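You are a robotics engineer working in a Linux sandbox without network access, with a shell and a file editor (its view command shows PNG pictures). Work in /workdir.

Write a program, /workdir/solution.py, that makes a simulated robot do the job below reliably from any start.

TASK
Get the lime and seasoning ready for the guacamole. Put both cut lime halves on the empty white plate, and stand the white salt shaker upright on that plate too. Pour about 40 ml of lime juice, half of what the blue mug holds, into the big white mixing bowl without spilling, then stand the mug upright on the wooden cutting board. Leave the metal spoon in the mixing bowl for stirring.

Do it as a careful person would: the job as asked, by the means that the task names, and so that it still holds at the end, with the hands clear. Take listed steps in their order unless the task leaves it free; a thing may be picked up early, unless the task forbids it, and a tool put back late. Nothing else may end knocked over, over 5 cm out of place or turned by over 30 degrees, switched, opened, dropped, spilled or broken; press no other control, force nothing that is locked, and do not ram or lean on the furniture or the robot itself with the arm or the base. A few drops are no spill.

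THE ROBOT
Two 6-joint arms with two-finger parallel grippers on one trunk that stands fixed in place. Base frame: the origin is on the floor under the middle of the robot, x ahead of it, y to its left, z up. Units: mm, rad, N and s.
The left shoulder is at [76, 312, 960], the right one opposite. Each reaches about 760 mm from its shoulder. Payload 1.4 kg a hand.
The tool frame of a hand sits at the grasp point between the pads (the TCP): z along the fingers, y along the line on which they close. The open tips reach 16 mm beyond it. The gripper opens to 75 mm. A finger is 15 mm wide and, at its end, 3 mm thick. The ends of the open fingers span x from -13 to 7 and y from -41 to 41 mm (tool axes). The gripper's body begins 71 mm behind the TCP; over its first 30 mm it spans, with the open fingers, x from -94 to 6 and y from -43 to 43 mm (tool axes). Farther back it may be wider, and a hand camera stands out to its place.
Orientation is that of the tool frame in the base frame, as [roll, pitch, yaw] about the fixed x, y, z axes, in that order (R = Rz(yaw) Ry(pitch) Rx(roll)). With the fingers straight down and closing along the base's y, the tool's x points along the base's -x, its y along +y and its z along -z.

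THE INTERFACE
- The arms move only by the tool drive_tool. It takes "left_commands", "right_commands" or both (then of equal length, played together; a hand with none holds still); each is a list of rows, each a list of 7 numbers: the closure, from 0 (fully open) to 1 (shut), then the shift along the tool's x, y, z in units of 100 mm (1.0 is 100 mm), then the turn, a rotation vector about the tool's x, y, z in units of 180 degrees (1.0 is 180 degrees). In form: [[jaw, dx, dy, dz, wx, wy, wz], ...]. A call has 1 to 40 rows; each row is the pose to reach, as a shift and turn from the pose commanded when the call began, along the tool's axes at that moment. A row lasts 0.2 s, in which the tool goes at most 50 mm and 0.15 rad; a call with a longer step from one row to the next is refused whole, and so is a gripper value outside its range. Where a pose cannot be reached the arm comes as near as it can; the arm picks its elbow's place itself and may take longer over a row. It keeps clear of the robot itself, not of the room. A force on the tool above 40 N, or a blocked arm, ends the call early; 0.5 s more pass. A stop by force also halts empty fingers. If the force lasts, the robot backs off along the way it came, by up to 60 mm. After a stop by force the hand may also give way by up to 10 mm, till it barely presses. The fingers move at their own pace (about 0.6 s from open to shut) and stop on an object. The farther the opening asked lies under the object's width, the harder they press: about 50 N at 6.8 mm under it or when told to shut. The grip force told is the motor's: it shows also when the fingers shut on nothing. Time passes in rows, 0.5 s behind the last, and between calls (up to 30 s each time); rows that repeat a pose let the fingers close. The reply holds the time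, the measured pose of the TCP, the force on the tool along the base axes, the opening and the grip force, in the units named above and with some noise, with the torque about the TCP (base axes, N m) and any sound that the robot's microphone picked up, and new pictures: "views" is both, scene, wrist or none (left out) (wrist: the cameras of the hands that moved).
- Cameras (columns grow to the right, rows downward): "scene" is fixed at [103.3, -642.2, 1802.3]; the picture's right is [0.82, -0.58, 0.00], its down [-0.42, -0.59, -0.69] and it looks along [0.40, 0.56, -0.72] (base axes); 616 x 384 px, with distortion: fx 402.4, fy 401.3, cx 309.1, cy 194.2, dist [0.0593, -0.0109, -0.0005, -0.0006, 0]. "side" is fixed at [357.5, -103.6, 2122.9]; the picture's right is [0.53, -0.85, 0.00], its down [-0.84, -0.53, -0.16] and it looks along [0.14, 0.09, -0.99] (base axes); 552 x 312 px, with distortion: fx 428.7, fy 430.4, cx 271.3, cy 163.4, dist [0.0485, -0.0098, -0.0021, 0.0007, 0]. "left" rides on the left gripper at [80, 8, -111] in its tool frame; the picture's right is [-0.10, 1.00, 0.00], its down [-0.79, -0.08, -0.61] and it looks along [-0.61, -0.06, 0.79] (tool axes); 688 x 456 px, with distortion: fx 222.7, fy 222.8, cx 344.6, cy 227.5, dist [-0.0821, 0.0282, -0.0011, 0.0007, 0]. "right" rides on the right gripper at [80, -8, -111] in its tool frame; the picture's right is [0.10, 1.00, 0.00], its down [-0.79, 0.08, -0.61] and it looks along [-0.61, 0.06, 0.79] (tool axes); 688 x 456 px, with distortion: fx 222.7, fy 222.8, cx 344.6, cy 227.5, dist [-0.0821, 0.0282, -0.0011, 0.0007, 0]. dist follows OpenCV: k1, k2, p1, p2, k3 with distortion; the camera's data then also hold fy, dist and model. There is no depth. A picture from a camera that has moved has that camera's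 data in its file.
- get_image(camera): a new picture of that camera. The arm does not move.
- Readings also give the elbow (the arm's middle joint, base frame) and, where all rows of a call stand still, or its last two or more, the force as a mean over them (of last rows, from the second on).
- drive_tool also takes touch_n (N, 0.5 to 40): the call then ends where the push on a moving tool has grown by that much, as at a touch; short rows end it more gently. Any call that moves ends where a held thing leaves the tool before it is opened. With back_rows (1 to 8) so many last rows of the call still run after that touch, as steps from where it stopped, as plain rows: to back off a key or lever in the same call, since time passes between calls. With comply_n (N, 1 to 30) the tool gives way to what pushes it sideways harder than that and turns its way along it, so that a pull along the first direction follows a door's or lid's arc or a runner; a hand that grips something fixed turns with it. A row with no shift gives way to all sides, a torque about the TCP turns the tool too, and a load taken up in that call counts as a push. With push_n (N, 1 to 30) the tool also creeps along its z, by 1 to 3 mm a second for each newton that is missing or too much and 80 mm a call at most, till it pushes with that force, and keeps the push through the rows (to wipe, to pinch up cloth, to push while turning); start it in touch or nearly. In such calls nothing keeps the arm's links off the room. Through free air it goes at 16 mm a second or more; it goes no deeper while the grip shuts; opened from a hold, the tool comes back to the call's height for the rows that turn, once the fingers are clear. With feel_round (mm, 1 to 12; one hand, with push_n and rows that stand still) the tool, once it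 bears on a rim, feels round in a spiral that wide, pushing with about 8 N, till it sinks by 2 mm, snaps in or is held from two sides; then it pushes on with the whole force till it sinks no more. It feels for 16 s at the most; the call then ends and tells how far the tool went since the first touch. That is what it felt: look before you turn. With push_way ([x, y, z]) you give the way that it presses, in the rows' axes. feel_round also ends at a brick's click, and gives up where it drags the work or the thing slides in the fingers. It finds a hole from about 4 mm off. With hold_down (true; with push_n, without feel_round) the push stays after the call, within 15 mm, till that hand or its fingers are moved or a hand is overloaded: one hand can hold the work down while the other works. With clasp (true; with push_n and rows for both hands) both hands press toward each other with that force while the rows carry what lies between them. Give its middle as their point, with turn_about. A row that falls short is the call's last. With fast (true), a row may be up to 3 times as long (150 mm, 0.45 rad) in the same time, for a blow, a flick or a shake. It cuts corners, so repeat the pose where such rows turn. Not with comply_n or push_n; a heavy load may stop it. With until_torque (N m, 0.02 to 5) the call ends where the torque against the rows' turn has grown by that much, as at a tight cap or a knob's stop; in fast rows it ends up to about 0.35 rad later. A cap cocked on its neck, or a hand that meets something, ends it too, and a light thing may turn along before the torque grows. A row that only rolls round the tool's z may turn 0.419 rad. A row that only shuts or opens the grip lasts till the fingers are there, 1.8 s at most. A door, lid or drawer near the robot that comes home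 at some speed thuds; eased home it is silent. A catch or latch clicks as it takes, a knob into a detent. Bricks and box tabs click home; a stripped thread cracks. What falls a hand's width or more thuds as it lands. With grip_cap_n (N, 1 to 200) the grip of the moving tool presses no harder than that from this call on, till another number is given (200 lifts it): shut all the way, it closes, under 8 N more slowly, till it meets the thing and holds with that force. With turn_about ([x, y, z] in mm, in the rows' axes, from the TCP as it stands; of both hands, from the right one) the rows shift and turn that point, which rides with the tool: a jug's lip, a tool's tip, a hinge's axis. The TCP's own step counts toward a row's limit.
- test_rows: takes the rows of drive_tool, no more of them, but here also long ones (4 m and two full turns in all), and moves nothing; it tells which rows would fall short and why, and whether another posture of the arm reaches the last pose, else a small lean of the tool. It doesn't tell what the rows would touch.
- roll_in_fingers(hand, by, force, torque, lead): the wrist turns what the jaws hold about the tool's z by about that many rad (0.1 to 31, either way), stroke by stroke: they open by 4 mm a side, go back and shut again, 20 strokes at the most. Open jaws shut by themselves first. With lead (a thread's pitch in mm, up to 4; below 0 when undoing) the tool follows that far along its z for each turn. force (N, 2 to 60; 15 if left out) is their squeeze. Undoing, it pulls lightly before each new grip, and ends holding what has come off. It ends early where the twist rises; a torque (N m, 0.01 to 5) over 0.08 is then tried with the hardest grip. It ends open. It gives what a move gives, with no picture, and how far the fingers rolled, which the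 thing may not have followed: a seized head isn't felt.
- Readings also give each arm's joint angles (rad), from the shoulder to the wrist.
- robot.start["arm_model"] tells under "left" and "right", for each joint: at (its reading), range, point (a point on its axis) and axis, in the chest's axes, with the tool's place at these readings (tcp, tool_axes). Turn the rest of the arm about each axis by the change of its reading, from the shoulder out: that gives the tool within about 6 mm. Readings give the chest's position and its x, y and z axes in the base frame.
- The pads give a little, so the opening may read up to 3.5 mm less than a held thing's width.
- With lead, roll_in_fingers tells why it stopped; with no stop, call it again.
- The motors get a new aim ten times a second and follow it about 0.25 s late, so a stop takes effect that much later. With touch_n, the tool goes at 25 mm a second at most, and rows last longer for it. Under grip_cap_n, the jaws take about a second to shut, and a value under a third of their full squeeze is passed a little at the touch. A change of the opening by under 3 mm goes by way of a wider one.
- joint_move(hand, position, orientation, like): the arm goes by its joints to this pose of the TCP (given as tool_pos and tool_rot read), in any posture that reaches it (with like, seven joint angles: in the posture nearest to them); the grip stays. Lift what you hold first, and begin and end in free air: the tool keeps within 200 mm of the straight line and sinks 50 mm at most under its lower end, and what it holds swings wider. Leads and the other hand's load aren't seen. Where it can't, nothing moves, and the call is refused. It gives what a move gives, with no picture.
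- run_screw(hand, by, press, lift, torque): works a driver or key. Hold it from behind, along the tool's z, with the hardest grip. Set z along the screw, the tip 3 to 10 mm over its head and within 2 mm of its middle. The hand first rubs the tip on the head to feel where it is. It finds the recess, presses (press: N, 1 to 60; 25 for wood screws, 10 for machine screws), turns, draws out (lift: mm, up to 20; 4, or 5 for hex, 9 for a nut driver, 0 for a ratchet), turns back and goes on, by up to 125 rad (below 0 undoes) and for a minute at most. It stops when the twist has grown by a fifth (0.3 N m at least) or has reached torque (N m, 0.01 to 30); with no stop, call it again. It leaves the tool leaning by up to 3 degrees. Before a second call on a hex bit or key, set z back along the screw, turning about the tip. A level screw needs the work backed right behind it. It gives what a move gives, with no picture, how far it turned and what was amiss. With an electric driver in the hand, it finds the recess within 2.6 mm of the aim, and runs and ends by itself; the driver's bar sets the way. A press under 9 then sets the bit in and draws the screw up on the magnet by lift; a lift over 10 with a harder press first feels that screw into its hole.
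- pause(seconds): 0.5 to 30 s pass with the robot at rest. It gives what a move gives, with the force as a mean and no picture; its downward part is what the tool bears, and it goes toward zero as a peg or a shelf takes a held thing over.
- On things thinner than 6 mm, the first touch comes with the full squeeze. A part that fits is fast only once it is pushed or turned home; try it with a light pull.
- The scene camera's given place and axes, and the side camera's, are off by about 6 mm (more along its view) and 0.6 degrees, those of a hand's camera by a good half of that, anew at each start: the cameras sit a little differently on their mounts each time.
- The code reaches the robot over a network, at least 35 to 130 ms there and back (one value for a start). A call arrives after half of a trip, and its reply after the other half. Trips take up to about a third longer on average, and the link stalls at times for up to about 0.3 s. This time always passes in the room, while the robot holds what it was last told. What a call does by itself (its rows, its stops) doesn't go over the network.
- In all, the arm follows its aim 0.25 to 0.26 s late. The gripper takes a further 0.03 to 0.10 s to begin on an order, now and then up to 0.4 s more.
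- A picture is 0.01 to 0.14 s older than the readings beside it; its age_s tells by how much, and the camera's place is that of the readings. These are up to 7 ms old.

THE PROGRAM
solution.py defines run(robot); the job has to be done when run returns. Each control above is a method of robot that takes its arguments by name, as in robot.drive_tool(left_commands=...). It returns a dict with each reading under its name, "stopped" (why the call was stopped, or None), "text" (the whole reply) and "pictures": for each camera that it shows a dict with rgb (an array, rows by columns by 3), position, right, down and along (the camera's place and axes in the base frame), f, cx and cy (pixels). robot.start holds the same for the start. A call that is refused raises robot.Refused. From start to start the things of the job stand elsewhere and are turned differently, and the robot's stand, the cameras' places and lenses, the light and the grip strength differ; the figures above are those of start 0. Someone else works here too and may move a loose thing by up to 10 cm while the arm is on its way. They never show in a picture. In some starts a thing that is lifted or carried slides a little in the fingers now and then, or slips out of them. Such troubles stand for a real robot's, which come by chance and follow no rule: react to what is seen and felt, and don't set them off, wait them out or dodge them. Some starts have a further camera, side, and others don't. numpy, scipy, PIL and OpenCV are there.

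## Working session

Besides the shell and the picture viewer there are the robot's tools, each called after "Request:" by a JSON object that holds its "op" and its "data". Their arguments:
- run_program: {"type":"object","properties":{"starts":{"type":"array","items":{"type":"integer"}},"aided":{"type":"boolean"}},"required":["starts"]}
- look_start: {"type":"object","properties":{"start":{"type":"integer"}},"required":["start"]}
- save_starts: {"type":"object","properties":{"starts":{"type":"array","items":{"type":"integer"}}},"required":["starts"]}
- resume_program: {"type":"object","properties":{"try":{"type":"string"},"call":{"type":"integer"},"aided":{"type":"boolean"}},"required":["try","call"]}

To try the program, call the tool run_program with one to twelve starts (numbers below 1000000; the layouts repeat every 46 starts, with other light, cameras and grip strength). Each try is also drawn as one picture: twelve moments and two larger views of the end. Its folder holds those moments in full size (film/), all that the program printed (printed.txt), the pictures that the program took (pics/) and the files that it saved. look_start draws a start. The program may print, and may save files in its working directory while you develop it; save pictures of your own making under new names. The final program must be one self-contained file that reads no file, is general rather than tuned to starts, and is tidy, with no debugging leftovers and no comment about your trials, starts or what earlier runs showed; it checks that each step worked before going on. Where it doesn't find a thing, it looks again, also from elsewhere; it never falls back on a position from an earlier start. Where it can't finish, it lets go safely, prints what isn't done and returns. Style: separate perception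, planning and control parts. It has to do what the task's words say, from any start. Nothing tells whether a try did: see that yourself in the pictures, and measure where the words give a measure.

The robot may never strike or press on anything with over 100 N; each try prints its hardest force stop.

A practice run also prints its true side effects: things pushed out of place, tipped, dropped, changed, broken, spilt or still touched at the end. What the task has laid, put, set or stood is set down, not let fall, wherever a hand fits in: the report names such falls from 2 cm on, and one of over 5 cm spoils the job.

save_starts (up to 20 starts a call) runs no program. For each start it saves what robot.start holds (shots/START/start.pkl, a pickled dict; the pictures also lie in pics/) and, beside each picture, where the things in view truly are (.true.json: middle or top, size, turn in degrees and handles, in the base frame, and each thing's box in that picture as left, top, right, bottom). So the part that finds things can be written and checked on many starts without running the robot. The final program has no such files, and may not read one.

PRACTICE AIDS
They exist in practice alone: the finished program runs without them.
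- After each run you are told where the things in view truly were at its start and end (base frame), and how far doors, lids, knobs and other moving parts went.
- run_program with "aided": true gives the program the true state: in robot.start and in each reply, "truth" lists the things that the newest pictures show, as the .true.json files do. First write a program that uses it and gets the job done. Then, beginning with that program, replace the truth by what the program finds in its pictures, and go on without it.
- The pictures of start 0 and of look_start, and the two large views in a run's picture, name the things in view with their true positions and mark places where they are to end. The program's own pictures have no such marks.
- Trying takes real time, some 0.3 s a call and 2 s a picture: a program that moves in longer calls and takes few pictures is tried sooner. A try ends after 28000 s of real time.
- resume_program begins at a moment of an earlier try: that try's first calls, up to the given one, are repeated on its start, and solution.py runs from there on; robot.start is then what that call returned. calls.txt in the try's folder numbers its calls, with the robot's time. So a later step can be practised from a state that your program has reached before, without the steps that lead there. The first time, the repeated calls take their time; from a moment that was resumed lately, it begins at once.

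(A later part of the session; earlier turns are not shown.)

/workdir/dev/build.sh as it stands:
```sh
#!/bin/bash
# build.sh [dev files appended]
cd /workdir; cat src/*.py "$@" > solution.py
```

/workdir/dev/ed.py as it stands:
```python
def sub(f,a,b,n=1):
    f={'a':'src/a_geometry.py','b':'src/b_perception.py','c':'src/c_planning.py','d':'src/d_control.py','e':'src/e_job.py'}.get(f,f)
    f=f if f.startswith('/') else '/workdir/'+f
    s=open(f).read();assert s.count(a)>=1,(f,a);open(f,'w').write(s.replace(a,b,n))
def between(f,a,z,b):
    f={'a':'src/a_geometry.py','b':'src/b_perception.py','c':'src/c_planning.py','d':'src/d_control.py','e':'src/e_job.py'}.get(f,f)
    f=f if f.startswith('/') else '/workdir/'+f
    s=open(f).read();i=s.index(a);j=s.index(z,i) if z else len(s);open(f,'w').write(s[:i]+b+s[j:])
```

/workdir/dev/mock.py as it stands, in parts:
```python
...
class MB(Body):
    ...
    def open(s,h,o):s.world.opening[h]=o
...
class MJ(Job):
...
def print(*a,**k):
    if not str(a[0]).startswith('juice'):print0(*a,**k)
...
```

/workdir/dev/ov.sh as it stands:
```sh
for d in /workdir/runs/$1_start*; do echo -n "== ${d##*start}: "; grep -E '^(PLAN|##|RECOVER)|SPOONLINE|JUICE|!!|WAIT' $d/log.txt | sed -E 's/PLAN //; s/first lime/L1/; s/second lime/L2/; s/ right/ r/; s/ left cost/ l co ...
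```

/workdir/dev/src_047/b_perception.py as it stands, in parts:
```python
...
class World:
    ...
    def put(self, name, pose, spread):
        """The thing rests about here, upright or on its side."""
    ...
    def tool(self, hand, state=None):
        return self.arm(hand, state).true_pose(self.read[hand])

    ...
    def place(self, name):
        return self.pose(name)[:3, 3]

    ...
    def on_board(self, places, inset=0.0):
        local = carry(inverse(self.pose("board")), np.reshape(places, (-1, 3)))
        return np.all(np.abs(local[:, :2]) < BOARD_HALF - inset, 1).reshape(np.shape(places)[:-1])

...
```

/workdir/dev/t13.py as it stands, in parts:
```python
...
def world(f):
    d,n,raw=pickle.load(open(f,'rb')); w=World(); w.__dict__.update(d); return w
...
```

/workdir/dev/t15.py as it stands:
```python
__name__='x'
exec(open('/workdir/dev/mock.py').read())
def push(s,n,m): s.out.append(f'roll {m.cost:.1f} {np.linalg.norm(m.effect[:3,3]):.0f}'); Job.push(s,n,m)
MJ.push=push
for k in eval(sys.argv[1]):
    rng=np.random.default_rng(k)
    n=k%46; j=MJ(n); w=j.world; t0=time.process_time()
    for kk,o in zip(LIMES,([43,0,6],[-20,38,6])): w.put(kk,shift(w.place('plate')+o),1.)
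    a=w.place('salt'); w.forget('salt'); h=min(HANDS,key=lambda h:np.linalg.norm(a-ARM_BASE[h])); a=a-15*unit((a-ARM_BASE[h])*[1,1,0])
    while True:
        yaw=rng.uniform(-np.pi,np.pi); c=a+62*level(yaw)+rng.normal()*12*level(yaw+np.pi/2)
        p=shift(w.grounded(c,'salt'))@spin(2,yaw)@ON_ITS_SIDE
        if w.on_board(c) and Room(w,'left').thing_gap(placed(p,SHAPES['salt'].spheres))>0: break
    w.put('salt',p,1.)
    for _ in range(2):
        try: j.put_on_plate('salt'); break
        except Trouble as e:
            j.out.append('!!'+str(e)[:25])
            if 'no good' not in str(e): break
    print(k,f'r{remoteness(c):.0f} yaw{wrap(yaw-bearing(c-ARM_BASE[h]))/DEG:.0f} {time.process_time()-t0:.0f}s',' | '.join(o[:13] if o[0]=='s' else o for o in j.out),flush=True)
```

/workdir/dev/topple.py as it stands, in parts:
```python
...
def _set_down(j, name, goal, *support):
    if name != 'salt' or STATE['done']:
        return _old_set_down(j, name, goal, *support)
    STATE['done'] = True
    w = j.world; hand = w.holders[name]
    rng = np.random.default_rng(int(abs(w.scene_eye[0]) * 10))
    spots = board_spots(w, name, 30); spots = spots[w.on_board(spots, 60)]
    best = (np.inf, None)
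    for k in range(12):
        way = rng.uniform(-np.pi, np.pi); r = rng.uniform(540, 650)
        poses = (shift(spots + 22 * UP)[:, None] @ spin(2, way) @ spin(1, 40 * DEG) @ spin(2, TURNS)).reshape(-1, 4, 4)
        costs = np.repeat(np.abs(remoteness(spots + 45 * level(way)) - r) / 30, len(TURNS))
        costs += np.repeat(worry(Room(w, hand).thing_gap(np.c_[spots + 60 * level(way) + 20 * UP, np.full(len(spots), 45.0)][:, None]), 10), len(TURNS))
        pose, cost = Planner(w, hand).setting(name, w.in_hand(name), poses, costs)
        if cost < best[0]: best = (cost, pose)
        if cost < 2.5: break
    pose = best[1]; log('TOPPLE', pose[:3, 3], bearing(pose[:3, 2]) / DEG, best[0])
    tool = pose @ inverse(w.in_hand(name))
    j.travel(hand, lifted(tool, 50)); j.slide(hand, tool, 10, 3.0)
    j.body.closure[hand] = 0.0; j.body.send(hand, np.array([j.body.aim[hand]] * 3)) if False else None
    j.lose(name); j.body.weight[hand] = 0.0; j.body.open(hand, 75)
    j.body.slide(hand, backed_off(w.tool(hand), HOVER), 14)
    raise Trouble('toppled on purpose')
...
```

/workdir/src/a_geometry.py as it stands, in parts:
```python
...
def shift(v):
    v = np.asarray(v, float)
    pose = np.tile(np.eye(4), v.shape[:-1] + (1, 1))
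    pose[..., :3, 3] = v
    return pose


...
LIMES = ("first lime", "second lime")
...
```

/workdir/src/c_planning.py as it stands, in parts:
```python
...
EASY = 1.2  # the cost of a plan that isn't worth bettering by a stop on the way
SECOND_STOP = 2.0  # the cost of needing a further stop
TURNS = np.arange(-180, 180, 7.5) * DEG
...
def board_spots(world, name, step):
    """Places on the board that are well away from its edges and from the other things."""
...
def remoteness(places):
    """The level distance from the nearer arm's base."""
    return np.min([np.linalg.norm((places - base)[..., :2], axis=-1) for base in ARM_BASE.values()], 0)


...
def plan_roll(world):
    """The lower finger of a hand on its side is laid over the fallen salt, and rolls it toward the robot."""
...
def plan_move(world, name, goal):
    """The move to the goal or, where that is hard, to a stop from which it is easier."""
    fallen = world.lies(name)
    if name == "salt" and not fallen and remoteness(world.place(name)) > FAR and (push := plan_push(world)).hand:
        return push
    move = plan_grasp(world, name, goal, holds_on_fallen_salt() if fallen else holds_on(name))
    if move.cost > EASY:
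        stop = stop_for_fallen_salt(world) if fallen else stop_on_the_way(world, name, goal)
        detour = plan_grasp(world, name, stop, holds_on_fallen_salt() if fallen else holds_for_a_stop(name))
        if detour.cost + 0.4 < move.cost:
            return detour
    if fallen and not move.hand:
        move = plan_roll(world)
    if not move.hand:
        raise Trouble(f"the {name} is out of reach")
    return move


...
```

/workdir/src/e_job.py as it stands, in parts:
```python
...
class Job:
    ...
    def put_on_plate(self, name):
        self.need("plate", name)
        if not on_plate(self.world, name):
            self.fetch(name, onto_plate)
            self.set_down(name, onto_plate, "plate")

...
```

```bash
cd /workdir; cat dev/mock.py; grep -l "push" runs/04[347]*/log.txt | head; for f in $(grep -l "push" runs/0[34]*/log.txt | tail -5); do echo $f; grep PLAN $f | grep salt; done
```

```text
exec(open('/workdir/dev/lib.py').read())
import traceback,os
MOUNT={h:inverse(rpose(start(0),h))@camera_pose(start(0)['pictures'][h]) for h in HANDS}
def desc(h,t):
    z=t[:3,2];return f"{h[0]} p{np.arccos(-z[2])/DEG:.0f} h{wrap(bearing(t[:3,1])-np.pi/2-bearing(t[:3,3]-ARM_BASE[h]))/DEG:.0f}"
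N=[0];LAST=[0];_pm=plan_move
def plan_move(*a):
    LAST[0]=_pm(*a);return LAST[0]
class MB(Body):
    def __init__(s,w):
        s.world=w;w.mounts=MOUNT
        for h in HANDS:w.note_arm(h,PARKED[h],75.)
        s.weight=dict.fromkeys(HANDS,0.);s.cameras=['scene'];w.scene_eye=np.array(start(N[0])['pictures']['scene']['position'])
    def follow(s,h,path,pace,keep_bias=False):s.world.note_arm(h,s.world.arm(h).read_pose(path[-1]),s.world.opening[h])
    def weigh(s,h):pass
    def correct_aim(s,h):pass
    def wait(s,t):pass
    def picture(s,c):pass
    def settle(s,*a):pass
    def open(s,h,o):s.world.opening[h]=o
    def squeeze(s,h,f):s.world.opening[h]={14:48,40:40,60:13,30:11,8:13}[f] if not s.world.load_of(h) else 11;return s.world.opening[h]
class MJ(Job):
    def __init__(s,n):
        Job.__init__.__globals__['Body']=lambda r,w:MB(w)
        N[0]=n;Job.__init__(s,None);s.out=[];s.views=[None]*3
        for h in HANDS:s.world.mean[s.world.slots[h+' arm'][3]]=float(os.environ.get('OFF',0))*DEG;s.world.note_arm(h,s.world.arm(h).read_pose(s.world.arm(h).solve(PARKED[h])[0]),75.)
        for k,p in truth(n).items():s.world.put(k,p,1.)
    def look(s,*a,**k):return True
    def take(s,n,h):
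        m=LAST[0];s.out.append(f"{n[:3]}{'' if m.goal.__name__[:4] in ('onto','over','into') else '*'} {m.cost:.1f} {desc(m.hand,m.tool)}");Job.take(s,n,h)
    def pour_out(s,p):
        h=s.world.holders['mug'];t=p.pose(75*DEG)@inverse(s.world.in_hand('mug'));pl=Planner(s.world,h);s.out[-1]+=f" POUR sw{pl.arm.solve(t)[0][4]/DEG-90:.0f} slack{min(pl.arm.solve(p.pose(k*DEG)@inverse(s.world.in_hand('mug')))[1] for k in (48,61,76)):.0f} cam{wrap(p.way-bearing(s.world.scene_eye-p.lip))/DEG:.0f}"
    def lower(s,n,*a):
        p=Job.lower(s,n,*a);h=s.world.holders[n];s.out[-1]+=' > '+desc(h,s.world.tool(h))+(f' s{np.arcsin(-p[2,0])/DEG:.0f} roll{s.world.angles(h)[5]/DEG:.0f}' if n=='spoon' else '');return p
World.spoon_in_bowl=lambda w,v:1.
print0=print
def print(*a,**k):
    if not str(a[0]).startswith('juice'):print0(*a,**k)
World.juice=lambda w,v:(40. ,1.)
if __name__=='__main__':
  for n in eval(sys.argv[1]):
    j=MJ(n);w=j.world;t0=time.process_time()
    steps=[(lambda k=k:j.put_on_plate(k)) for k in sorted(LIMES,key=lambda k:w.place(k)[0])+['salt']]+[j.pour,j.stand_mug,j.lay_spoon,lambda:[j.park(h) for h in HANDS]]
    if len(sys.argv)>2:
        for k,o in zip(LIMES+('salt',),([43,0,6],[-20,38,6],[-10,-20,6])):
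            if not (k=='salt' and sys.argv[2]=='salt'):w.put(k,shift(w.place('plate')+o),1.)
        steps={'mug':steps[3:],'salt':steps[2:3],'pour':steps[3:5]}[sys.argv[2]]
    for st in steps:
        try:st()
        except Trouble as e:
            j.out.append('!!'+str(e)+' @'+'/'.join(f.name for f in traceback.extract_tb(e.__traceback__)[1:]))
            for h in HANDS:
                if w.load_of(h):w.forget(w.load_of(h))
                w.note_arm(h,PARKED[h],75.)
    print(n,f'{time.process_time()-t0:.0f}s',' | '.join(j.out),flush=True)
```

```bash
cd /workdir; export OMP_NUM_THREADS=1 OPENBLAS_NUM_THREADS=1; ls runs | sed 's/_start.*//' | uniq -c | tr '\n' ' '; echo; grep -il "push" runs/*/log.txt | head; cat > dev/t16.py <<'E'
__name__='x'
exec(open('/workdir/dev/mock.py').read())
def push(s,n,m):
    a=s.world.place(n); t0=s.world.tool(m.hand); Job.push(s,n,m); s.out.append(f'push {m.cost:.1f} {np.round(s.world.place(n)-a)} strokes {[np.round((k@t0)[:3,3]-t0[:3,3]).tolist() for k in m.strokes]}')
MJ.push=push
for n in range(46):
    j=MJ(n); w=j.world
    r=remoteness(w.place('salt'))
    if r<735: continue
    for kk,o in zip(LIMES,([43,0,6],[-20,38,6])): w.put(kk,shift(w.place('plate')+o),1.)
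    j.put_on_plate('salt'); print(n,round(float(r)),' | '.join(j.out))
E
python dev/t16.py | cut -c1-330
```

```text
      1 004       4 005       1 006       1 007       1 008       1 009       2 010       2 011       2 012       3 013       4 014       1 015       1 016       1 017       6 018       2 019       1 020       1 021       6 022       1 023       1 024       1 025       1 026       1 027       1 028       6 029       8 030       1 031       1 032       1 033       1 034       1 035       1 036       4 037       1 038       1 039       2 040      10 041       4 042      10 043      10 044       2 045       1 046      10 047 
runs/040_start326/log.txt
runs/040_start372/log.txt
4 766 push 2.7 [-21.  44.   0.] strokes [[-24.0, 55.0, 0.0], [-19.0, 44.0, 0.0]] | sal* 1.1 l p76 h8 > l p76 h-1 | sal 0.2 r p58 h1 > r p58 h-0
11 756 sal* 3.2 r p80 h7 > r p80 h2 | sal 0.2 r p58 h-0 > r p58 h4
33 749 sal* 2.0 r p80 h0 > r p80 h1 | sal 0.2 r p58 h-1 > r p58 h2
38 736 sal 2.0 r p76 h12 > r p76 h-9
```

```bash
cd /workdir/dev; export OMP_NUM_THREADS=1 OPENBLAS_NUM_THREADS=1; python - <<'E'
from ed import *
sub('c','''        if detour.cost + 0.4 < move.cost:
            return detour
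    if fallen and not move.hand:
        move = plan_roll(world)
''','''        if detour.cost + 0.4 < move.cost:
            move = detour
    if fallen and move.cost > HARD and (roll := plan_roll(world)).cost + HARD < move.cost:
        return roll
''')
sub('c','''SECOND_STOP = 2.0''','''HARD = 5.0  # the cost from which the fallen salt had better be rolled nearer first
SECOND_STOP = 2.0''')
E
cd ..; dev/build.sh; time python dev/t15.py "[12,20,30]" | cut -c1-250
sed -e 's/way = rng.uniform(-np.pi, np.pi); r = rng.uniform(540, 650)/r = rng.uniform(695, 725); near = spots[np.argmin(np.abs(remoteness(spots) - r) + rng.uniform(0, 25, len(spots)))]; way = bearing(near - ARM_BASE[hand]) + rng.choice([-1, 1]) * np.pi \/ 2 + rng.uniform(-0.35, 0.35)/' -e 's/spots = spots\[w.on_board(spots, 60)\]/spots = spots[w.on_board(spots, 45)]/' -e 's/ - r) \/ 30, len/ - r) \/ 12, len/' -e 's/if cost < 2.5: break/if cost < 3.5: break/' dev/topple.py > dev/topple2.py; sed -n 8,20p dev/topple2.py | cut -c1-200
cat > dev/t17.py <<'E'
__name__='x'
exec(open('/workdir/dev/mock.py').read())
for n in range(46):
    j=MJ(n); w=j.world
    sp=board_spots(w,'salt',30); sp=sp[w.on_board(sp,45)]
    print(n,f"salt r{remoteness(w.place('salt')):.0f} maxspot {remoteness(sp).max():.0f}",end=' ; ')
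E
python dev/t17.py
```

```text
12 r745 yaw53 22s roll 3.2 14 | roll 2.6 20 | roll 2.0 27 | roll 1.7 31 | roll 2.3 23 | sal* 8.0 r p5 | !!no good hold on the salt  | roll 0.6 40 | sal* 3.4 l p5 | sal 0.2 r p58
20 r703 yaw-80 16s roll 0.5 40 | roll 0.5 40 | roll 0.5 40 | roll 0.5 40 | roll 0.5 40 | sal* 4.9 r p4 | !!no good hold on the salt  | sal 0.2 r p58
30 r704 yaw-99 11s roll 0.5 40 | roll 0.5 40 | roll 0.5 40 | sal 3.1 r p53
    w = j.world; hand = w.holders[name]
    rng = np.random.default_rng(int(abs(w.scene_eye[0]) * 10))
    spots = board_spots(w, name, 30); spots = spots[w.on_board(spots, 45)]
    best = (np.inf, None)
    for k in range(12):
        r = rng.uniform(695, 725); near = spots[np.argmin(np.abs(remoteness(spots) - r) + rng.uniform(0, 25, len(spots)))]; way = bearing(near - ARM_BASE[hand]) + rng.choice([-1, 1]) * np.pi / 2 + rng
        poses = (shift(spots + 22 * UP)[:, None] @ spin(2, way) @ spin(1, 40 * DEG) @ spin(2, TURNS)).reshape(-1, 4, 4)
        costs = np.repeat(np.abs(remoteness(spots + 45 * level(way)) - r) / 12, len(TURNS))
        costs += np.repeat(worry(Room(w, hand).thing_gap(np.c_[spots + 60 * level(way) + 20 * UP, np.full(len(spots), 45.0)][:, None]), 10), len(TURNS))
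        pose, cost = Planner(w, hand).setting(name, w.in_hand(name), poses, costs)
        if cost < best[0]: best = (cost, pose)
        if cost < 3.5: break
    pose = best[1]; log('TOPPLE', pose[:3, 3], bearing(pose[:3, 2]) / DEG, best[0])
0 salt r700 maxspot 722 ; 1 salt r706 maxspot 749 ; 2 salt r711 maxspot 722 ; 3 salt r721 maxspot 722 ; 4 salt r766 maxspot 808 ; 5 salt r658 maxspot 722 ; 6 salt r628 maxspot 722 ; 7 salt r717 maxspot 722 ; 8 salt r729 maxspot 722 ; 9 salt r654 maxspot 734 ; 10 salt r689 maxspot 734 ; 11 salt r756 maxspot 782 ; 12 salt r711 maxspot 722 ; 13 salt r670 maxspot 722 ; 14 salt r581 maxspot 722 ; 15 salt r647 maxspot 716 ; 16 salt r655 maxspot 722 ; 17 salt r644 maxspot 722 ; 18 salt r600 maxspot 682 ; 19 salt r612 maxspot 722 ; 20 salt r696 maxspot 762 ; 21 salt r725 maxspot 722 ; 22 salt r632 maxspot 682 ; 23 salt r631 maxspot 720 ; 24 salt r728 maxspot 749 ; 25 salt r703 maxspot 722 ; 26 salt r536 maxspot 675 ; 27 salt r650 maxspot 744 ; 28 salt r683 maxspot 722 ; 29 salt r651 maxspot 722 ; 30 salt r723 maxspot 722 ; 31 salt r609 maxspot 722 ; 32 salt r615 maxspot 782 ; 33 salt r749 maxspot 722 ; 34 salt r677 maxspot 749 ; 35 salt r689 maxspot 744 ; 36 salt r695 maxspot 682 ; 37 salt r691 maxspot 764 ; 38 salt r736 maxspot 722 ; 39 salt r565 maxspot 749 ; 40 salt r594 maxspot 672 ; 41 salt r673 maxspot 749 ; 42 salt r671 maxspot 722 ; 43 salt r696 maxspot 716 ; 44 salt r676 maxspot 734 ; 45 salt r690 maxspot 734 ; 
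real	0m49.158s
user	0m48.641s
sys	0m0.472s
```

```bash
cd /workdir; export OMP_NUM_THREADS=1; dev/build.sh dev/hook.py dev/topple2.py; python -c "import solution"; rm -f log.txt joints.pkl
```

```text
(no output)
```

Request:
{"op": "run_program", "data": {"starts": [13,34,29], "aided": true}}

```text
start 13: the program ran to its end; ended at 56 s after 39 calls; force stops 0; side effects: salt shaker tipped; picture: runs/048_start13/film.png
truly, at the start (base frame, mm): lime half middle [618.0, -184.0, 948.0], turned -180.0 degrees; side plate top [670.0, -415.0, 921.0], turned -180.0 degrees; lime half middle [554.0, -178.0, 948.0], turned -140.0 degrees; salt shaker middle [728.0, -250.0, 980.0], turned -174.0 degrees; mug middle [536.0, 21.0, 982.0], turned 102.0 degrees; mixing bowl middle [710.0, -10.0, 983.0], turned 180.0 degrees; cutting board top [624.0, -40.0, 935.0], turned 180.0 degrees; spoon middle [607.0, 168.0, 944.0], turned -170.0 degrees; red onion middle [430.0, 600.0, 948.0], turned 180.0 degrees; dishwasher start button middle [412.0, 10.0, 825.0], slid to -0.0 (shut 0.0, open 2.0); cilantro bunch middle [429.0, 747.0, 953.0], turned 180.0 degrees; side plate middle [670.0, -415.0, 925.0], turned -180.0 degrees; dishwasher power button middle [412.0, 70.0, 825.0], slid to -0.0 (shut 0.0, open 2.0); dishwasher door middle [443.0, -178.0, 524.0], turned to -0.0 degrees (shut 0.0, open 88.0); cutlery drawer middle [517.0, 565.0, 752.0], slid to 0.0 (shut 0.0, open 360.0); cutting board middle [624.0, -40.0, 925.0], turned -179.0 degrees
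truly, at the end (base frame, mm): lime half middle [618.0, -184.0, 948.0], turned -180.0 degrees; side plate top [670.0, -415.0, 921.0], turned -180.0 degrees; lime half middle [554.0, -178.0, 948.0], turned -140.0 degrees; salt shaker middle [869.0, -152.0, 935.0], turned -178.0 degrees; mug middle [536.0, 21.0, 982.0], turned 102.0 degrees; mixing bowl middle [710.0, -10.0, 983.0], turned 180.0 degrees; cutting board top [624.0, -40.0, 935.0], turned -180.0 degrees; spoon middle [607.0, 168.0, 944.0], turned -170.0 degrees; red onion middle [430.0, 600.0, 948.0], turned 180.0 degrees
truly, parts that move: dishwasher start button slides from 0 (shut) to 2 (open) mm: -0 at the start, -0 to -0 on the way, -0 at the end; dishwasher power button slides from 0 (shut) to 2 (open) mm: -0 at the start, -0 to -0 on the way, -0 at the end; dishwasher door turns from 0 (shut) to 88 (open) degrees: -0 at the start, -0 to -0 on the way, -0 at the end; cutlery drawer slides from 0 (shut) to 360 (open) mm: 0 at the start, 0 to 0 on the way, 0 at the end
Trouble: toppled on purpose
Trouble: the salt is out of reach
Trouble: the salt is out of reach
Trouble: the salt is out of reach
Trouble: the salt is out of reach
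Trouble: the salt is out of reach
Not done: the salt on the plate

start 34: the program ran to its end; ended at 146 s after 94 calls; force stops 0; side effects: none; picture: runs/048_start34/film.png
truly, at the start (base frame, mm): lime half middle [618.0, -84.0, 948.0], turned -180.0 degrees; side plate top [670.0, -315.0, 921.0], turned -180.0 degrees; lime half middle [554.0, -78.0, 948.0], turned -140.0 degrees; salt shaker middle [712.0, -119.0, 980.0], turned -102.0 degrees; mug middle [506.0, 158.0, 982.0], turned 125.0 degrees; mixing bowl middle [710.0, 90.0, 983.0], turned 180.0 degrees; cutting board top [624.0, 60.0, 935.0], turned 180.0 degrees; spoon middle [630.0, 260.0, 944.0], turned 0.0 degrees; red onion middle [430.0, 700.0, 948.0], turned 180.0 degrees; side plate middle [670.0, -315.0, 925.0], turned -180.0 degrees; dishwasher power button middle [412.0, 170.0, 825.0], slid to -0.0 (shut 0.0, open 2.0); dishwasher start button middle [412.0, 110.0, 825.0], slid to -0.0 (shut 0.0, open 2.0); dishwasher door middle [443.0, -78.0, 524.0], turned to -0.0 degrees (shut 0.0, open 88.0); cutlery drawer middle [517.0, 665.0, 752.0], slid to 0.0 (shut 0.0, open 360.0); cilantro bunch middle [429.0, 847.0, 953.0], turned 180.0 degrees
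truly, at the end (base frame, mm): lime half middle [618.0, -84.0, 948.0], turned -180.0 degrees; side plate top [670.0, -315.0, 921.0], turned 180.0 degrees; lime half middle [554.0, -78.0, 948.0], turned -140.0 degrees; salt shaker middle [669.0, -315.0, 967.0], turned -154.0 degrees; mug middle [506.0, 158.0, 982.0], turned 125.0 degrees; mixing bowl middle [710.0, 90.0, 983.0], turned 180.0 degrees; cutting board top [624.0, 60.0, 935.0], turned -180.0 degrees; spoon middle [630.0, 260.0, 944.0], turned 0.0 degrees; red onion middle [430.0, 700.0, 948.0], turned 180.0 degrees; dishwasher power button middle [412.0, 170.0, 825.0], slid to -0.0 (shut 0.0, open 2.0)
truly, parts that move: dishwasher power button slides from 0 (shut) to 2 (open) mm: -0 at the start, -0 to -0 on the way, -0 at the end; dishwasher start button slides from 0 (shut) to 2 (open) mm: -0 at the start, -0 to -0 on the way, -0 at the end; dishwasher door turns from 0 (shut) to 88 (open) degrees: -0 at the start, -0 to -0 on the way, -0 at the end; cutlery drawer slides from 0 (shut) to 360 (open) mm: 0 at the start, 0 to 0 on the way, 0 at the end
Trouble: toppled on purpose
All is done.

start 29: the program ran to its end; ended at 220 s after 134 calls; force stops 1, the hardest at 40 N; side effects: none; picture: runs/048_start29/film.png
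truly, at the start (base frame, mm): lime half middle [618.0, -184.0, 948.0], turned -180.0 degrees; side plate top [625.0, -442.0, 921.0], turned 157.0 degrees; lime half middle [554.0, -178.0, 948.0], turned -140.0 degrees; salt shaker middle [694.0, -154.0, 980.0], turned -95.0 degrees; mug middle [524.0, -43.0, 982.0], turned -111.0 degrees; mixing bowl middle [710.0, -10.0, 983.0], turned 180.0 degrees; cutting board top [624.0, -40.0, 935.0], turned 180.0 degrees; spoon middle [622.0, 179.0, 944.0], turned 159.0 degrees; red onion middle [430.0, 600.0, 948.0], turned 180.0 degrees; dishwasher start button middle [412.0, 10.0, 825.0], slid to -0.0 (shut 0.0, open 2.0); side plate middle [625.0, -442.0, 925.0], turned 157.0 degrees; cilantro bunch middle [429.0, 747.0, 953.0], turned 180.0 degrees; dishwasher power button middle [412.0, 70.0, 825.0], slid to -0.0 (shut 0.0, open 2.0); dishwasher door middle [443.0, -178.0, 524.0], turned to -0.0 degrees (shut 0.0, open 88.0); cutlery drawer middle [517.0, 565.0, 752.0], slid to 0.0 (shut 0.0, open 360.0); cutting board middle [624.0, -40.0, 925.0], turned -179.0 degrees
truly, at the end (base frame, mm): lime half middle [618.0, -184.0, 948.0], turned -180.0 degrees; side plate top [625.0, -442.0, 921.0], turned 157.0 degrees; lime half middle [554.0, -178.0, 948.0], turned -140.0 degrees; salt shaker middle [625.0, -443.0, 967.0], turned -23.0 degrees; mug middle [524.0, -43.0, 982.0], turned -111.0 degrees; mixing bowl middle [710.0, -10.0, 983.0], turned 180.0 degrees; cutting board top [624.0, -40.0, 935.0], turned -180.0 degrees; spoon middle [622.0, 179.0, 944.0], turned 159.0 degrees; red onion middle [430.0, 600.0, 948.0], turned 180.0 degrees; side plate middle [625.0, -442.0, 925.0], turned 157.0 degrees
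truly, parts that move: dishwasher start button slides from 0 (shut) to 2 (open) mm: -0 at the start, -0 to -0 on the way, -0 at the end; dishwasher power button slides from 0 (shut) to 2 (open) mm: -0 at the start, -0 to -0 on the way, -0 at the end; dishwasher door turns from 0 (shut) to 88 (open) degrees: -0 at the start, -0 to -0 on the way, -0 at the end; cutlery drawer slides from 0 (shut) to 360 (open) mm: 0 at the start, 0 to 0 on the way, 0 at the end
Trouble: toppled on purpose
Trouble: the right arm was stopped: stopped in row 3 (right hand): the force on the tool passed its limit at 40 N (the readings are from after the stop); the commanded pose is now the measured one
All is done.
```

```bash
cd /workdir; bash dev/ov.sh 048; for s in 13 34 29; do echo "--- $s"; grep -E "TOPPLE|search salt|^PLAN|^PUSH|^TAKE|##" runs/048_start$s/log.txt | cut -c1-130 | head -30; done
```

```text
== 13: salt r 0.08 ;## Trouble: toppled on purpose;REC;## Trouble: the salt is out of reach;REC;## Trouble: the salt is out of reach;REC;## Trouble: the salt is out of reach;REC;## Trouble: the salt is out of reach;REC;## Trouble: the salt is out of reach;REC;## Not done: the salt on the plate;
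== 29: salt r 0.34 ;## Trouble: toppled on purpose;REC;salt r 2.62 stop;salt r 1.04 push;salt r 2.86 stop;salt r 1.09 push;salt r 2.92 stop; !! stopped in row 3 (right hand): the force on the tool passed its limit at 40 ;## Trouble: the r arm was stopped: stopped in row 3 (right hand): the force on t;REC;salt r 0.30 ;## All is done.;
== 34: salt r 0.10 ;## Trouble: toppled on purpose;REC;salt r 6.78 stop;salt r 1.63 stop;salt r 0.04 ;## All is done.;
--- 13
  search salt [ 726.5 -247.   935. ] yaw 0  merit 3.50
PLAN salt right cost 0.08 
TAKE salt right cpu 8
TOPPLE [ 761.4 -236.8  957. ] 112.41561917342311 2.383832349545224
## Trouble: toppled on purpose
  search salt [ 854.9 -279.1  915. ] yaw 0  merit 0.61
  search salt [ 869.6 -198.9  935. ] yaw 96 lying 96 merit 1.84
## Trouble: the salt is out of reach
## Trouble: the salt is out of reach
## Trouble: the salt is out of reach
## Trouble: the salt is out of reach
## Trouble: the salt is out of reach
## Not done: the salt on the plate
--- 34
  search salt [ 712.4 -122.8  935. ] yaw 0  merit 2.81
PLAN salt right cost 0.10 
TAKE salt right cpu 8
TOPPLE [ 767.1 -141.9  957. ] 116.12402120541172 1.186683578087229
## Trouble: toppled on purpose
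  search salt [ 667.7 -168.7  935. ] yaw 0  merit 1.18
  search salt [ 651.6 -165.4  955. ] yaw -24 lying -24 merit 3.04
PLAN salt right cost 6.78 stop
PLAN salt right cost 1.63 stop
TAKE salt right cpu 19
PLAN salt right cost 0.04 
TAKE salt right cpu 22
## All is done.
--- 29
  search salt [ 686.7 -152.8  935. ] yaw 0  merit 2.29
PLAN salt right cost 0.34 
TAKE salt right cpu 9
TOPPLE [ 756.3 -146.4  957. ] -96.9640268243046 1.8373429067132618
## Trouble: toppled on purpose
  search salt [ 722.4 -168.3  935. ] yaw 0  merit 1.03
  search salt [ 732.1 -147.9  955. ] yaw -116 lying -116 merit 2.59
PLAN salt right cost 2.62 stop
PLAN salt right cost 1.04 push
PLAN salt right cost 2.86 stop
PLAN salt right cost 1.09 push
PLAN salt right cost 2.92 stop
TAKE salt right cpu 28
## Trouble: the right arm was stopped: stopped in row 3 (right hand): the force on the tool passed its limit at 40 N (the readings
  search salt [ 466.9 -189.8  935. ] yaw 0  merit 0.67
  search salt [ 504.6 -235.2  955. ] yaw 128 lying 128 merit 2.22
PLAN salt right cost 0.30 
TAKE salt right cpu 36
## All is done.
```

```bash
cd /workdir; cat dev/resume.py; grep -nE "search salt|^PLAN|^PUSH|^TAKE|##|RECOVER" runs/047_start329/log.txt | cut -c1-150 | head -24; awk '/slipped|left the tool|stopped/{f=1} f&&/call|see/{print; n++} n>14{exit}' runs/047_start329/log.txt | cut -c1-150
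```

```text
class _Resumed:
    def __init__(s, r):
        s.r = r; s.Refused = r.Refused; s.start = dict(r.start); s.start['pictures'] = {}
        for c in ('scene', 'side', 'left', 'right'):
            try: s.start['pictures'][c] = r.get_image(camera=c)['pictures'][c]
            except Exception: pass
    def __getattr__(s, n): return getattr(s.r, n)
_run1 = run
def run(robot): _run1(_Resumed(robot))
15:  search salt [ 769.7 -169.7  935. ] yaw 0  merit 1.93
31:PLAN first lime right cost 0.55 
43:TAKE first lime right cpu 8
67:PLAN second lime right cost 1.44 
82:TAKE second lime right cpu 12
109:PLAN salt right cost 1.01 
124:TAKE salt right cpu 15
127:## Trouble: the right arm was stopped: stopped in row 9 (right hand): the held thing left the tool; the commanded pose is now the measured one
128:RECOVER cpu 15
141:  search salt [ 776.2 -203.2  935. ] yaw 0  merit 0.75
142:  search salt [ 761.5 -187.7  955. ] yaw -64 lying -64 merit 2.59
143:## Trouble: the salt is out of reach
144:RECOVER cpu 22
147:## Trouble: the salt is out of reach
148:RECOVER cpu 25
151:## Trouble: the salt is out of reach
152:RECOVER cpu 28
155:## Trouble: the salt is out of reach
156:RECOVER cpu 31
159:## Trouble: the salt is out of reach
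160:RECOVER cpu 34
164:PLAN mug left cost 0.72 stop
178:TAKE mug left cpu 38
208:PLAN mug right cost 0.74 
    call 66 t=94.6 r rows 2 at [ 744.5 -179.7 1086.6] p77 lead [ 2.  -0.4  7.7] F [4.6, 1.0, 2.4] w 25.0 g 0.0 
    call 67 t=96.5 r rows 7 at [ 700.3 -196.9 1117. ] p75 lead [-3.9 -3.2 11.8] F [7.8, -0.3, 2.3] w 25.0 g 0.0 
  see 68 scene dtool [0. 0. 0.] [0. 0. 0.] boa:0.69/0.89 bow:0.57/1.00 mug:0.71/1.00 pla:1.00/1.00 fir:0.89/0.82 sec:0.89/0.75 spo:0.87/0.82
  see 69 side dtool [0. 0. 0.] [0. 0. 0.] boa:0.62/0.93 bow:1.00/0.98 mug:0.82/0.98 pla:0.51/1.00 spo:0.91/0.90
    call 70 t=101.1 r rows 17 at [ 266.3 -381.9 1153. ] p35 lead [ 0.7  2.2 -4.2] F [2.4, 1.0, 2.7] w 25.0 g 0.0 
  see 71 scene dtool [0. 0. 0.] [0. 0. 0.] boa:0.85/0.91 bow:1.00/1.00 mug:0.71/1.00 pla:1.00/1.00 fir:0.89/0.82 sec:0.89/0.88 spo:0.87/0.82
  see 72 side dtool [0. 0. 0.] [0. 0. 0.] boa:0.86/0.92 bow:1.00/1.00 mug:0.80/1.00 pla:1.00/1.00 fir:1.00/1.00 sec:1.00/1.00 spo:0.91/0.93
  see 73 left dtool [ 0.1 -0.3  0. ] [-0.  -0.  -0.1] boa:0.80/0.98 bow:0.72/0.84 mug:0.68/0.96 pla:0.84/0.93 fir:1.00/1.00 sec:1.00/0.70 spo:1.00/0.9
  see 74 right dtool [0.7 0.3 0.6] [ 0.  -0.3  0.1] boa:0.69/0.93 bow:1.00/0.97 mug:0.68/0.85 pla:0.81/1.00 fir:0.78/1.00 sec:0.59/1.00 spo:0.17/0.33
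  see 75 scene dtool [0. 0. 0.] [0. 0. 0.] boa:0.79/0.96 bow:1.00/1.00 mug:0.71/1.00 pla:1.00/1.00 fir:0.89/0.82 sec:0.89/0.81 spo:0.87/0.82 sal:1.00/
  see 76 side dtool [0. 0. 0.] [0. 0. 0.] boa:0.82/0.95 bow:1.00/1.00 mug:0.80/1.00 pla:1.00/1.00 fir:1.00/1.00 sec:1.00/1.00 spo:0.91/0.93 sal:1.00/0
  see 77 scene dtool [0. 0. 0.] [0. 0. 0.] boa:0.79/0.96 bow:1.00/1.00 mug:0.71/1.00 pla:1.00/1.00 fir:0.89/0.82 sec:0.89/0.81 spo:0.87/0.85 sal:1.00/
  see 78 side dtool [0. 0. 0.] [0. 0. 0.] boa:0.82/0.93 bow:1.00/1.00 mug:0.80/1.00 pla:1.00/1.00 fir:1.00/1.00 sec:1.00/0.94 spo:0.91/0.93 sal:1.00/0
  see 79 scene dtool [0. 0. 0.] [0. 0. 0.] boa:0.79/0.96 bow:1.00/1.00 mug:0.71/1.00 pla:1.00/1.00 fir:0.89/0.82 sec:0.89/0.88 spo:0.87/0.82 sal:1.00/
  see 80 side dtool [0. 0. 0.] [0. 0. 0.] boa:0.82/0.95 bow:1.00/1.00 mug:0.80/1.00 pla:1.00/1.00 fir:1.00/1.00 sec:1.00/1.00 spo:0.91/0.93 sal:1.00/0
```

```bash
cd /workdir; export OMP_NUM_THREADS=1; cat > dev/only_salt.py <<'E'

_old_steps = Job.steps
Job.steps = lambda j: _old_steps(j)[2:3]
E
dev/build.sh dev/hook.py dev/resume.py dev/only_salt.py; python -c "import solution"; rm -f log.txt joints.pkl; sed -n 68,72p runs/047_start329/calls.txt | cut -c1-120
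```

```text
68 96.6 s get_image
69 96.7 s get_image
70 101.1 s drive_tool
71 101.1 s get_image
72 101.2 s get_image
```

Request:
{"op": "resume_program", "data": {"try": "047_start329", "call": 70}}

```text
start 329: the program ran to its end; ended at 567 s after 290 calls; force stops 0; side effects: none; picture: runs/049_start329/film.png
truly, at the start (base frame, mm): lime half middle [618.0, -184.0, 948.0], turned -180.0 degrees; side plate top [663.0, -428.0, 921.0], turned -88.0 degrees; lime half middle [554.0, -178.0, 948.0], turned -140.0 degrees; salt shaker middle [765.0, -167.0, 980.0], turned 5.0 degrees; mug middle [489.0, 7.0, 982.0], turned -78.0 degrees; mixing bowl middle [710.0, -10.0, 983.0], turned 180.0 degrees; cutting board top [624.0, -40.0, 935.0], turned 180.0 degrees; spoon middle [570.0, 168.0, 944.0], turned 159.0 degrees; red onion middle [430.0, 600.0, 948.0], turned 180.0 degrees; dishwasher start button middle [412.0, 10.0, 825.0], slid to -0.0 (shut 0.0, open 2.0); cilantro bunch middle [429.0, 747.0, 953.0], turned 180.0 degrees; side plate middle [663.0, -428.0, 925.0], turned -88.0 degrees; dishwasher power button middle [412.0, 70.0, 825.0], slid to -0.0 (shut 0.0, open 2.0); dishwasher door middle [443.0, -178.0, 524.0], turned to -0.0 degrees (shut 0.0, open 88.0); cutlery drawer middle [517.0, 565.0, 752.0], slid to 0.0 (shut 0.0, open 360.0); cutting board middle [624.0, -40.0, 925.0], turned -179.0 degrees
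truly, at the end (base frame, mm): lime half middle [698.0, -378.0, 935.0], turned 155.0 degrees; side plate top [663.0, -428.0, 921.0], turned -88.0 degrees; lime half middle [607.0, -406.0, 935.0], turned -171.0 degrees; salt shaker middle [664.0, -426.0, 967.0], turned -98.0 degrees; mug middle [489.0, 7.0, 982.0], turned -78.0 degrees; mixing bowl middle [710.0, -10.0, 983.0], turned 180.0 degrees; cutting board top [624.0, -40.0, 935.0], turned -180.0 degrees; spoon middle [570.0, 168.0, 944.0], turned 159.0 degrees; red onion middle [430.0, 600.0, 948.0], turned 180.0 degrees
truly, parts that move: dishwasher start button slides from 0 (shut) to 2 (open) mm: -0 at the start, -0 to -0 on the way, -0 at the end; dishwasher power button slides from 0 (shut) to 2 (open) mm: -0 at the start, -0 to -0 on the way, -0 at the end; dishwasher door turns from 0 (shut) to 88 (open) degrees: -0 at the start, -0 to -0 on the way, -0 at the end; cutlery drawer slides from 0 (shut) to 360 (open) mm: 0 at the start, 0 to 0 on the way, 0 at the end; kettle switch turns from 0 (shut) to 14 (open) degrees: 0 at the start, 0 to 0 on the way, 0 at the end; kettle lid turns from 0 (shut) to 82 (open) degrees: -0 at the start, -0 to -0 on the way, -0 at the end
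Trouble: the salt isn't where it was
Trouble: no good hold on the salt was found
Trouble: the right arm was stopped: stopped in row 7 (right hand): the held thing left the tool; the commanded pose is now the measured one
Trouble: the right arm was stopped: stopped in row 9 (right hand): the held thing left the tool; the commanded pose is now the measured one
All is done.
```

```bash
cd /workdir; grep -nE "search salt|^PLAN|^PUSH|^TAKE|##|RECOVER|^SET|^LET" runs/049_start329/log.txt | cut -c1-130 | head -60
```

```text
14:  search salt [ 775.3 -204.   935. ] yaw 0  merit 0.70
80:PLAN salt right cost 0.73 
90:  search salt [ 873.5 -282.6  915. ] yaw 0  merit 0.17
91:  search salt [ 766.6 -185.9  955. ] yaw -68 lying -68 merit 0.74
95:## Trouble: the salt isn't where it was
96:RECOVER cpu 19
109:  search salt [ 873.5 -282.7  915. ] yaw 0  merit 0.58
110:  search salt [ 803.2 -268.2  955. ] yaw 116 lying 116 merit 2.55
111:PLAN salt right cost 0.63 push
119:PLAN salt right cost 0.58 push
133:PUSH salt cpu 27
139:PLAN salt right cost 0.59 push
154:PUSH salt cpu 30
160:PLAN salt right cost 0.57 push
173:PUSH salt cpu 32
179:PLAN salt right cost 1.42 push
191:PUSH salt cpu 35
197:PLAN salt right cost 8.00 stop
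217:TAKE salt right cpu 38
223:SET_DOWN salt cpu 38
242:LET_GO salt cpu 39
246:## Trouble: no good hold on the salt was found
247:RECOVER cpu 39
252:PLAN salt right cost 0.65 push
269:PUSH salt cpu 43
275:PLAN salt left cost 3.70 stop
296:TAKE salt left cpu 48
302:SET_DOWN salt cpu 48
326:LET_GO salt cpu 51
330:PLAN salt left cost 1.06 stop
342:TAKE salt left cpu 54
348:SET_DOWN salt cpu 55
363:LET_GO salt cpu 55
367:PLAN salt right cost 0.39 
388:TAKE salt right cpu 57
391:## Trouble: the right arm was stopped: stopped in row 7 (right hand): the held thing left the tool; the commanded pose is now 
392:RECOVER cpu 57
405:  search salt [500.2 119.7 935. ] yaw 0  merit 2.87
406:  search salt [492.7 105.8 955. ] yaw 60 lying 60 merit 1.24
407:PLAN salt right cost 0.46 
423:TAKE salt right cpu 64
426:## Trouble: the right arm was stopped: stopped in row 9 (right hand): the held thing left the tool; the commanded pose is now 
427:RECOVER cpu 64
440:  search salt [491.8 117.4 935. ] yaw 0  merit 2.87
441:  search salt [529.3 176.3 955. ] yaw -120 lying -120 merit 1.25
442:PLAN salt right cost 0.44 
459:TAKE salt right cpu 70
465:SET_DOWN salt plate cpu 71
485:LET_GO salt cpu 71
507:## All is done.
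```

View /workdir/runs/049_start329/film.png

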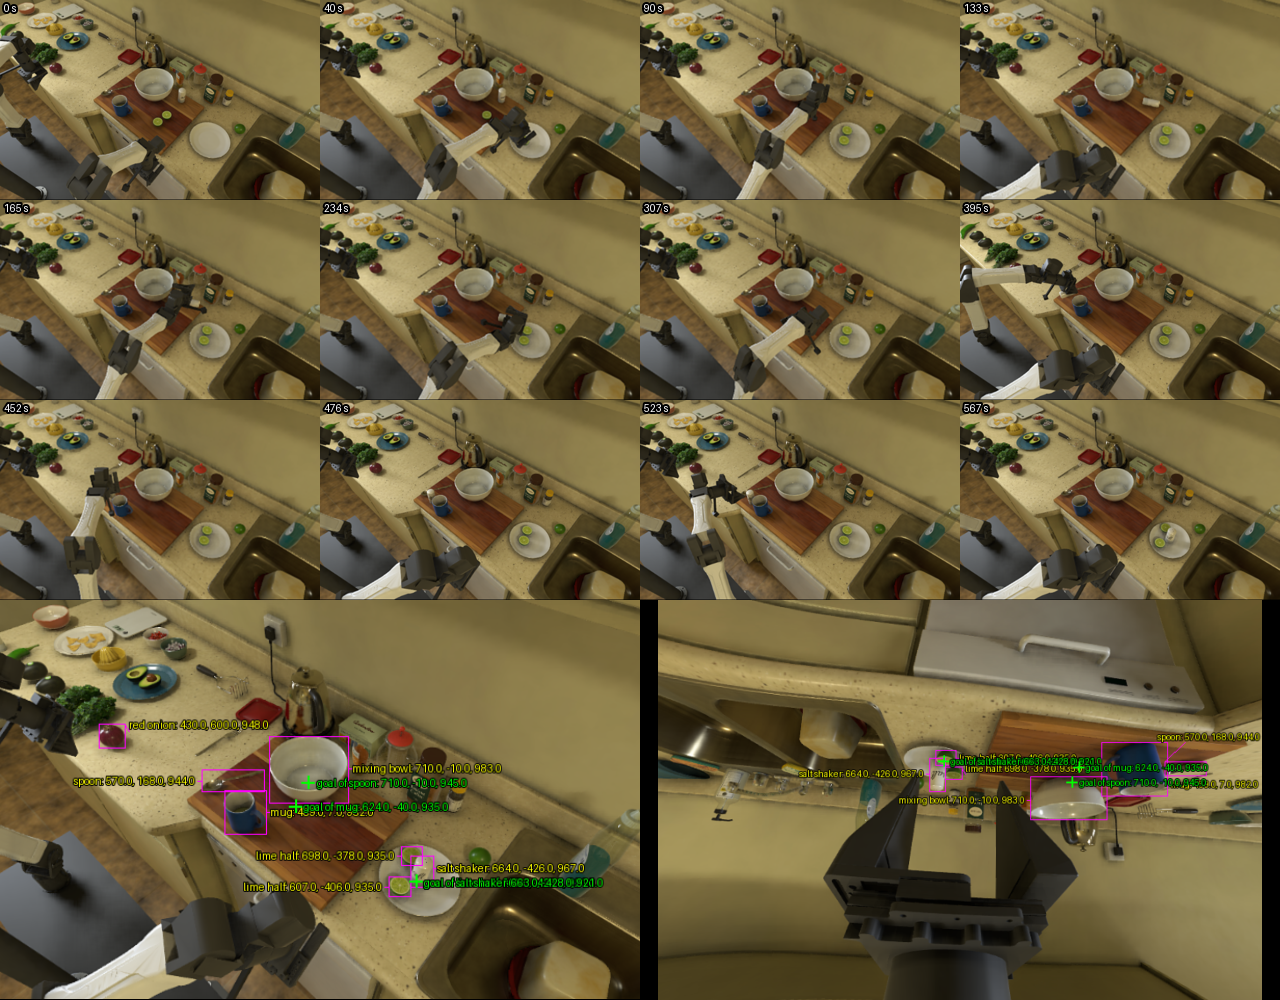

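```bash
cd /workdir; sed -n '384,393p;419,428p;457,464p' runs/049_start329/log.txt | cut -c1-170; sed -n '121,127p' runs/047_start329/log.txt | cut -c1-170;  sed -n '80,96p' runs/049_start329/log.txt | cut -c1-150
```

```text
    call 215 t=460.7 r rows 3 at [ 507.   121.3 1015.1] p58 lead [ 1.7  0.5 -3.8] F [-5.1, -4.2, -1.0] w 71.9 g 0.0 
    call 216 t=461.9 r rows 3 at [ 505.6  120.3 1008.6] p58 lead [-1.   0.4  5.3] F [6.4, 4.1, 1.6] w 71.9 g 0.3 
    call 217 t=463.3 r rows 4 at [ 505.5  118.6 1013. ] p58 lead [ 1.1  0.5 11.3] F [1.0, 0.6, -1.4] w 71.9 g 0.0 
   settled [-0.2  1.7  0.6]
TAKE salt right cpu 57
    call 218 t=465.6 r rows 3 at [ 504.4  119.4 1013.5] p58 lead [ 2.2 -0.3 10.8] F [0.2, -0.6, 0.3] w 39.4 g 36.0 {'grip_cap_n': 40}
    !! stopped in row 7 (right hand): the held thing left the tool; the commanded pose is now the measured one stopped in row 7 (right hand): the held thing left the tool
## Trouble: the right arm was stopped: stopped in row 7 (right hand): the held thing left the tool; the commanded pose is now the measured one
RECOVER cpu 57
    call 220 t=469.2 r rows 2 at [ 494.1  109.1 1083.4] p59 lead [2.6 1.8 1.8] F [-1.7, -1.1, -0.6] w 27.7 g 0.0 
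  see 237 right dtool [-1.3  0.3  0.6] [ 0.   0.1 -0.1] boa:0.10/0.67 mug:0.25/0.91 spo:0.05/0.00 sal:0.12/1.00
    call 238 t=495.8 r rows 5 at [ 496.6  113.3 1012.6] p58 lead [ 2.4  4.2 -8.2] F [-2.2, -3.5, -1.0] w 71.6 g 0.0 
    call 239 t=496.9 r rows 3 at [ 499.6  112.5 1014.5] p58 lead [ 4.1  2.1 -9.3] F [-1.8, -1.3, -0.4] w 71.6 g 0.0 
   settled [-0.2  0.6 -0.8]
TAKE salt right cpu 64
    call 240 t=499.3 r rows 3 at [ 500.7  113.4 1015. ] p58 lead [ 3.   1.2 -9.9] F [-5.3, -2.7, -0.2] w 38.8 g 35.3 {'grip_cap_n': 40}
    !! stopped in row 9 (right hand): the held thing left the tool; the commanded pose is now the measured one stopped in row 9 (right hand): the held thing left the tool
## Trouble: the right arm was stopped: stopped in row 9 (right hand): the held thing left the tool; the commanded pose is now the measured one
RECOVER cpu 64
    call 242 t=503.3 r rows 2 at [ 493.7  101.8 1088.5] p60 lead [2.  1.6 3.4] F [-0.3, -0.4, -0.5] w 25.2 g 0.0 
    call 262 t=532.9 r rows 4 at [ 487.8  116.4 1011.2] p71 lead [-2.   2.9  2.6] F [0.4, 1.0, -0.7] w 72.6 g 0.1 
   settled [ 0.9 -0.9  1.3]
TAKE salt right cpu 70
    call 263 t=535.3 r rows 3 at [ 487.7  116.3 1011.2] p71 lead [-1.9  3.   2.6] F [1.1, 1.8, 0.2] w 39.2 g 35.0 {'grip_cap_n': 40}
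    call 264 t=537.5 r rows 8 at [ 468.9  116.4 1076.3] p71 lead [1.4 2.9 4.3] F [-1.7, -4.4, -3.7] w 39.2 g 34.5 
   settled [ 1.2  2.2 -2.6]
  see 265 right dtool [ 0.3 -0.1  0.2] [-0.1  0.1 -0.1] boa:0.11/1.00 bow:0.39/0.98 mug:0.44/0.80 pla:0.40/0.63 spo:0.66/0.70 sal:0.65/0.99
    held salt foot [474.3 115.4 999.8] tilt 0.6 moved [ 1.2  0.3 -0.5] [ 0.1  0.5 -0.3]
    call 62 t=86.7 r rows 3 at [ 759.2 -170.5 1017.8] p76 lead [-0.1  2.7 -8.5] F [-7.0, -1.0, -1.8] w 71.5 g 0.0 
    call 63 t=88.0 r rows 4 at [ 760.5 -174.3 1016.3] p76 lead [ 0.2 -1.5  0.2] F [0.3, -0.9, -0.8] w 71.5 g 0.1 
   settled [-0.5  2.1  2.5]
TAKE salt right cpu 15
    call 64 t=90.2 r rows 3 at [ 760.4 -174.8 1014.8] p76 lead [ 0.3 -1.   1.7] F [-2.6, 0.2, -0.7] w 39.2 g 35.4 {'grip_cap_n': 40}
    !! stopped in row 9 (right hand): the held thing left the tool; the commanded pose is now the measured one stopped in row 9 (right hand): the held thing left the tool
## Trouble: the right arm was stopped: stopped in row 9 (right hand): the held thing left the tool; the commanded pose is now the measured one
PLAN salt right cost 0.73 
PARK left cpu 17
    call 17 t=139.4 r rows 2 at [ 557.6 -395.9 1075.7] p37 lead [ 3.4  0.9 -1.1] F [-4.6, -1.3, -3.5] w 71.8 g 0.1 
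    call 18 t=142.4 r rows 12 at [ 713.6 -212.4 1063. ] p76 lead [ 0.9  4.3 -9. ] F [0.5, -0.3, 1.8] w 71.8 g 0.0 
   settled [ 1.2  0.4 -1.8]
  see 19 right dtool [-0.1 -1.1  0.8] [-0.2 -0.   0. ] boa:0.12/0.75 bow:0.49/0.27 sal:0.89/0.51
  see 20 scene dtool [0. 0. 0.] [0. 0. 0.] boa:0.66/0.93 bow:0.67/1.00 mug:0.71/0.97 pla:1.00/1.00 spo:0.87/0.82
    call 21 t=144.8 r rows 6 at [ 743.9 -205.6 1032.3] p76 lead [ 1.6  4.9 -1.8] F [-7.4, -1.7, 0.3] w 71.8 g 0.1 
   settled [0.4 0.6 2.6]
  see 22 right dtool [-0.4 -1.7 -0.1] [-0.2  0.   0. ] boa:0.16/0.75 bow:0.51/0.40 sal:1.00/0.25
  search salt [ 873.5 -282.6  915. ] yaw 0  merit 0.17
  search salt [ 766.6 -185.9  955. ] yaw -68 lying -68 merit 0.74
  see 22 right dtool [-0.2 -0.2 -0. ] [-0. -0.  0.] boa:0.16/0.75 bow:0.51/0.37 sal:1.00/0.25
  see 23 scene dtool [0. 0. 0.] [0. 0. 0.] boa:0.67/0.93 bow:0.69/1.00 mug:0.71/0.95 pla:1.00/1.00 spo:0.87/0.82
  see 24 side dtool [0. 0. 0.] [0. 0. 0.] boa:0.57/0.98 bow:1.00/1.00 mug:0.78/1.00 pla:0.75/1.00 sal:0.32/0.00 spo:0.91/0.90
## Trouble: the salt isn't where it was
RECOVER cpu 19
```

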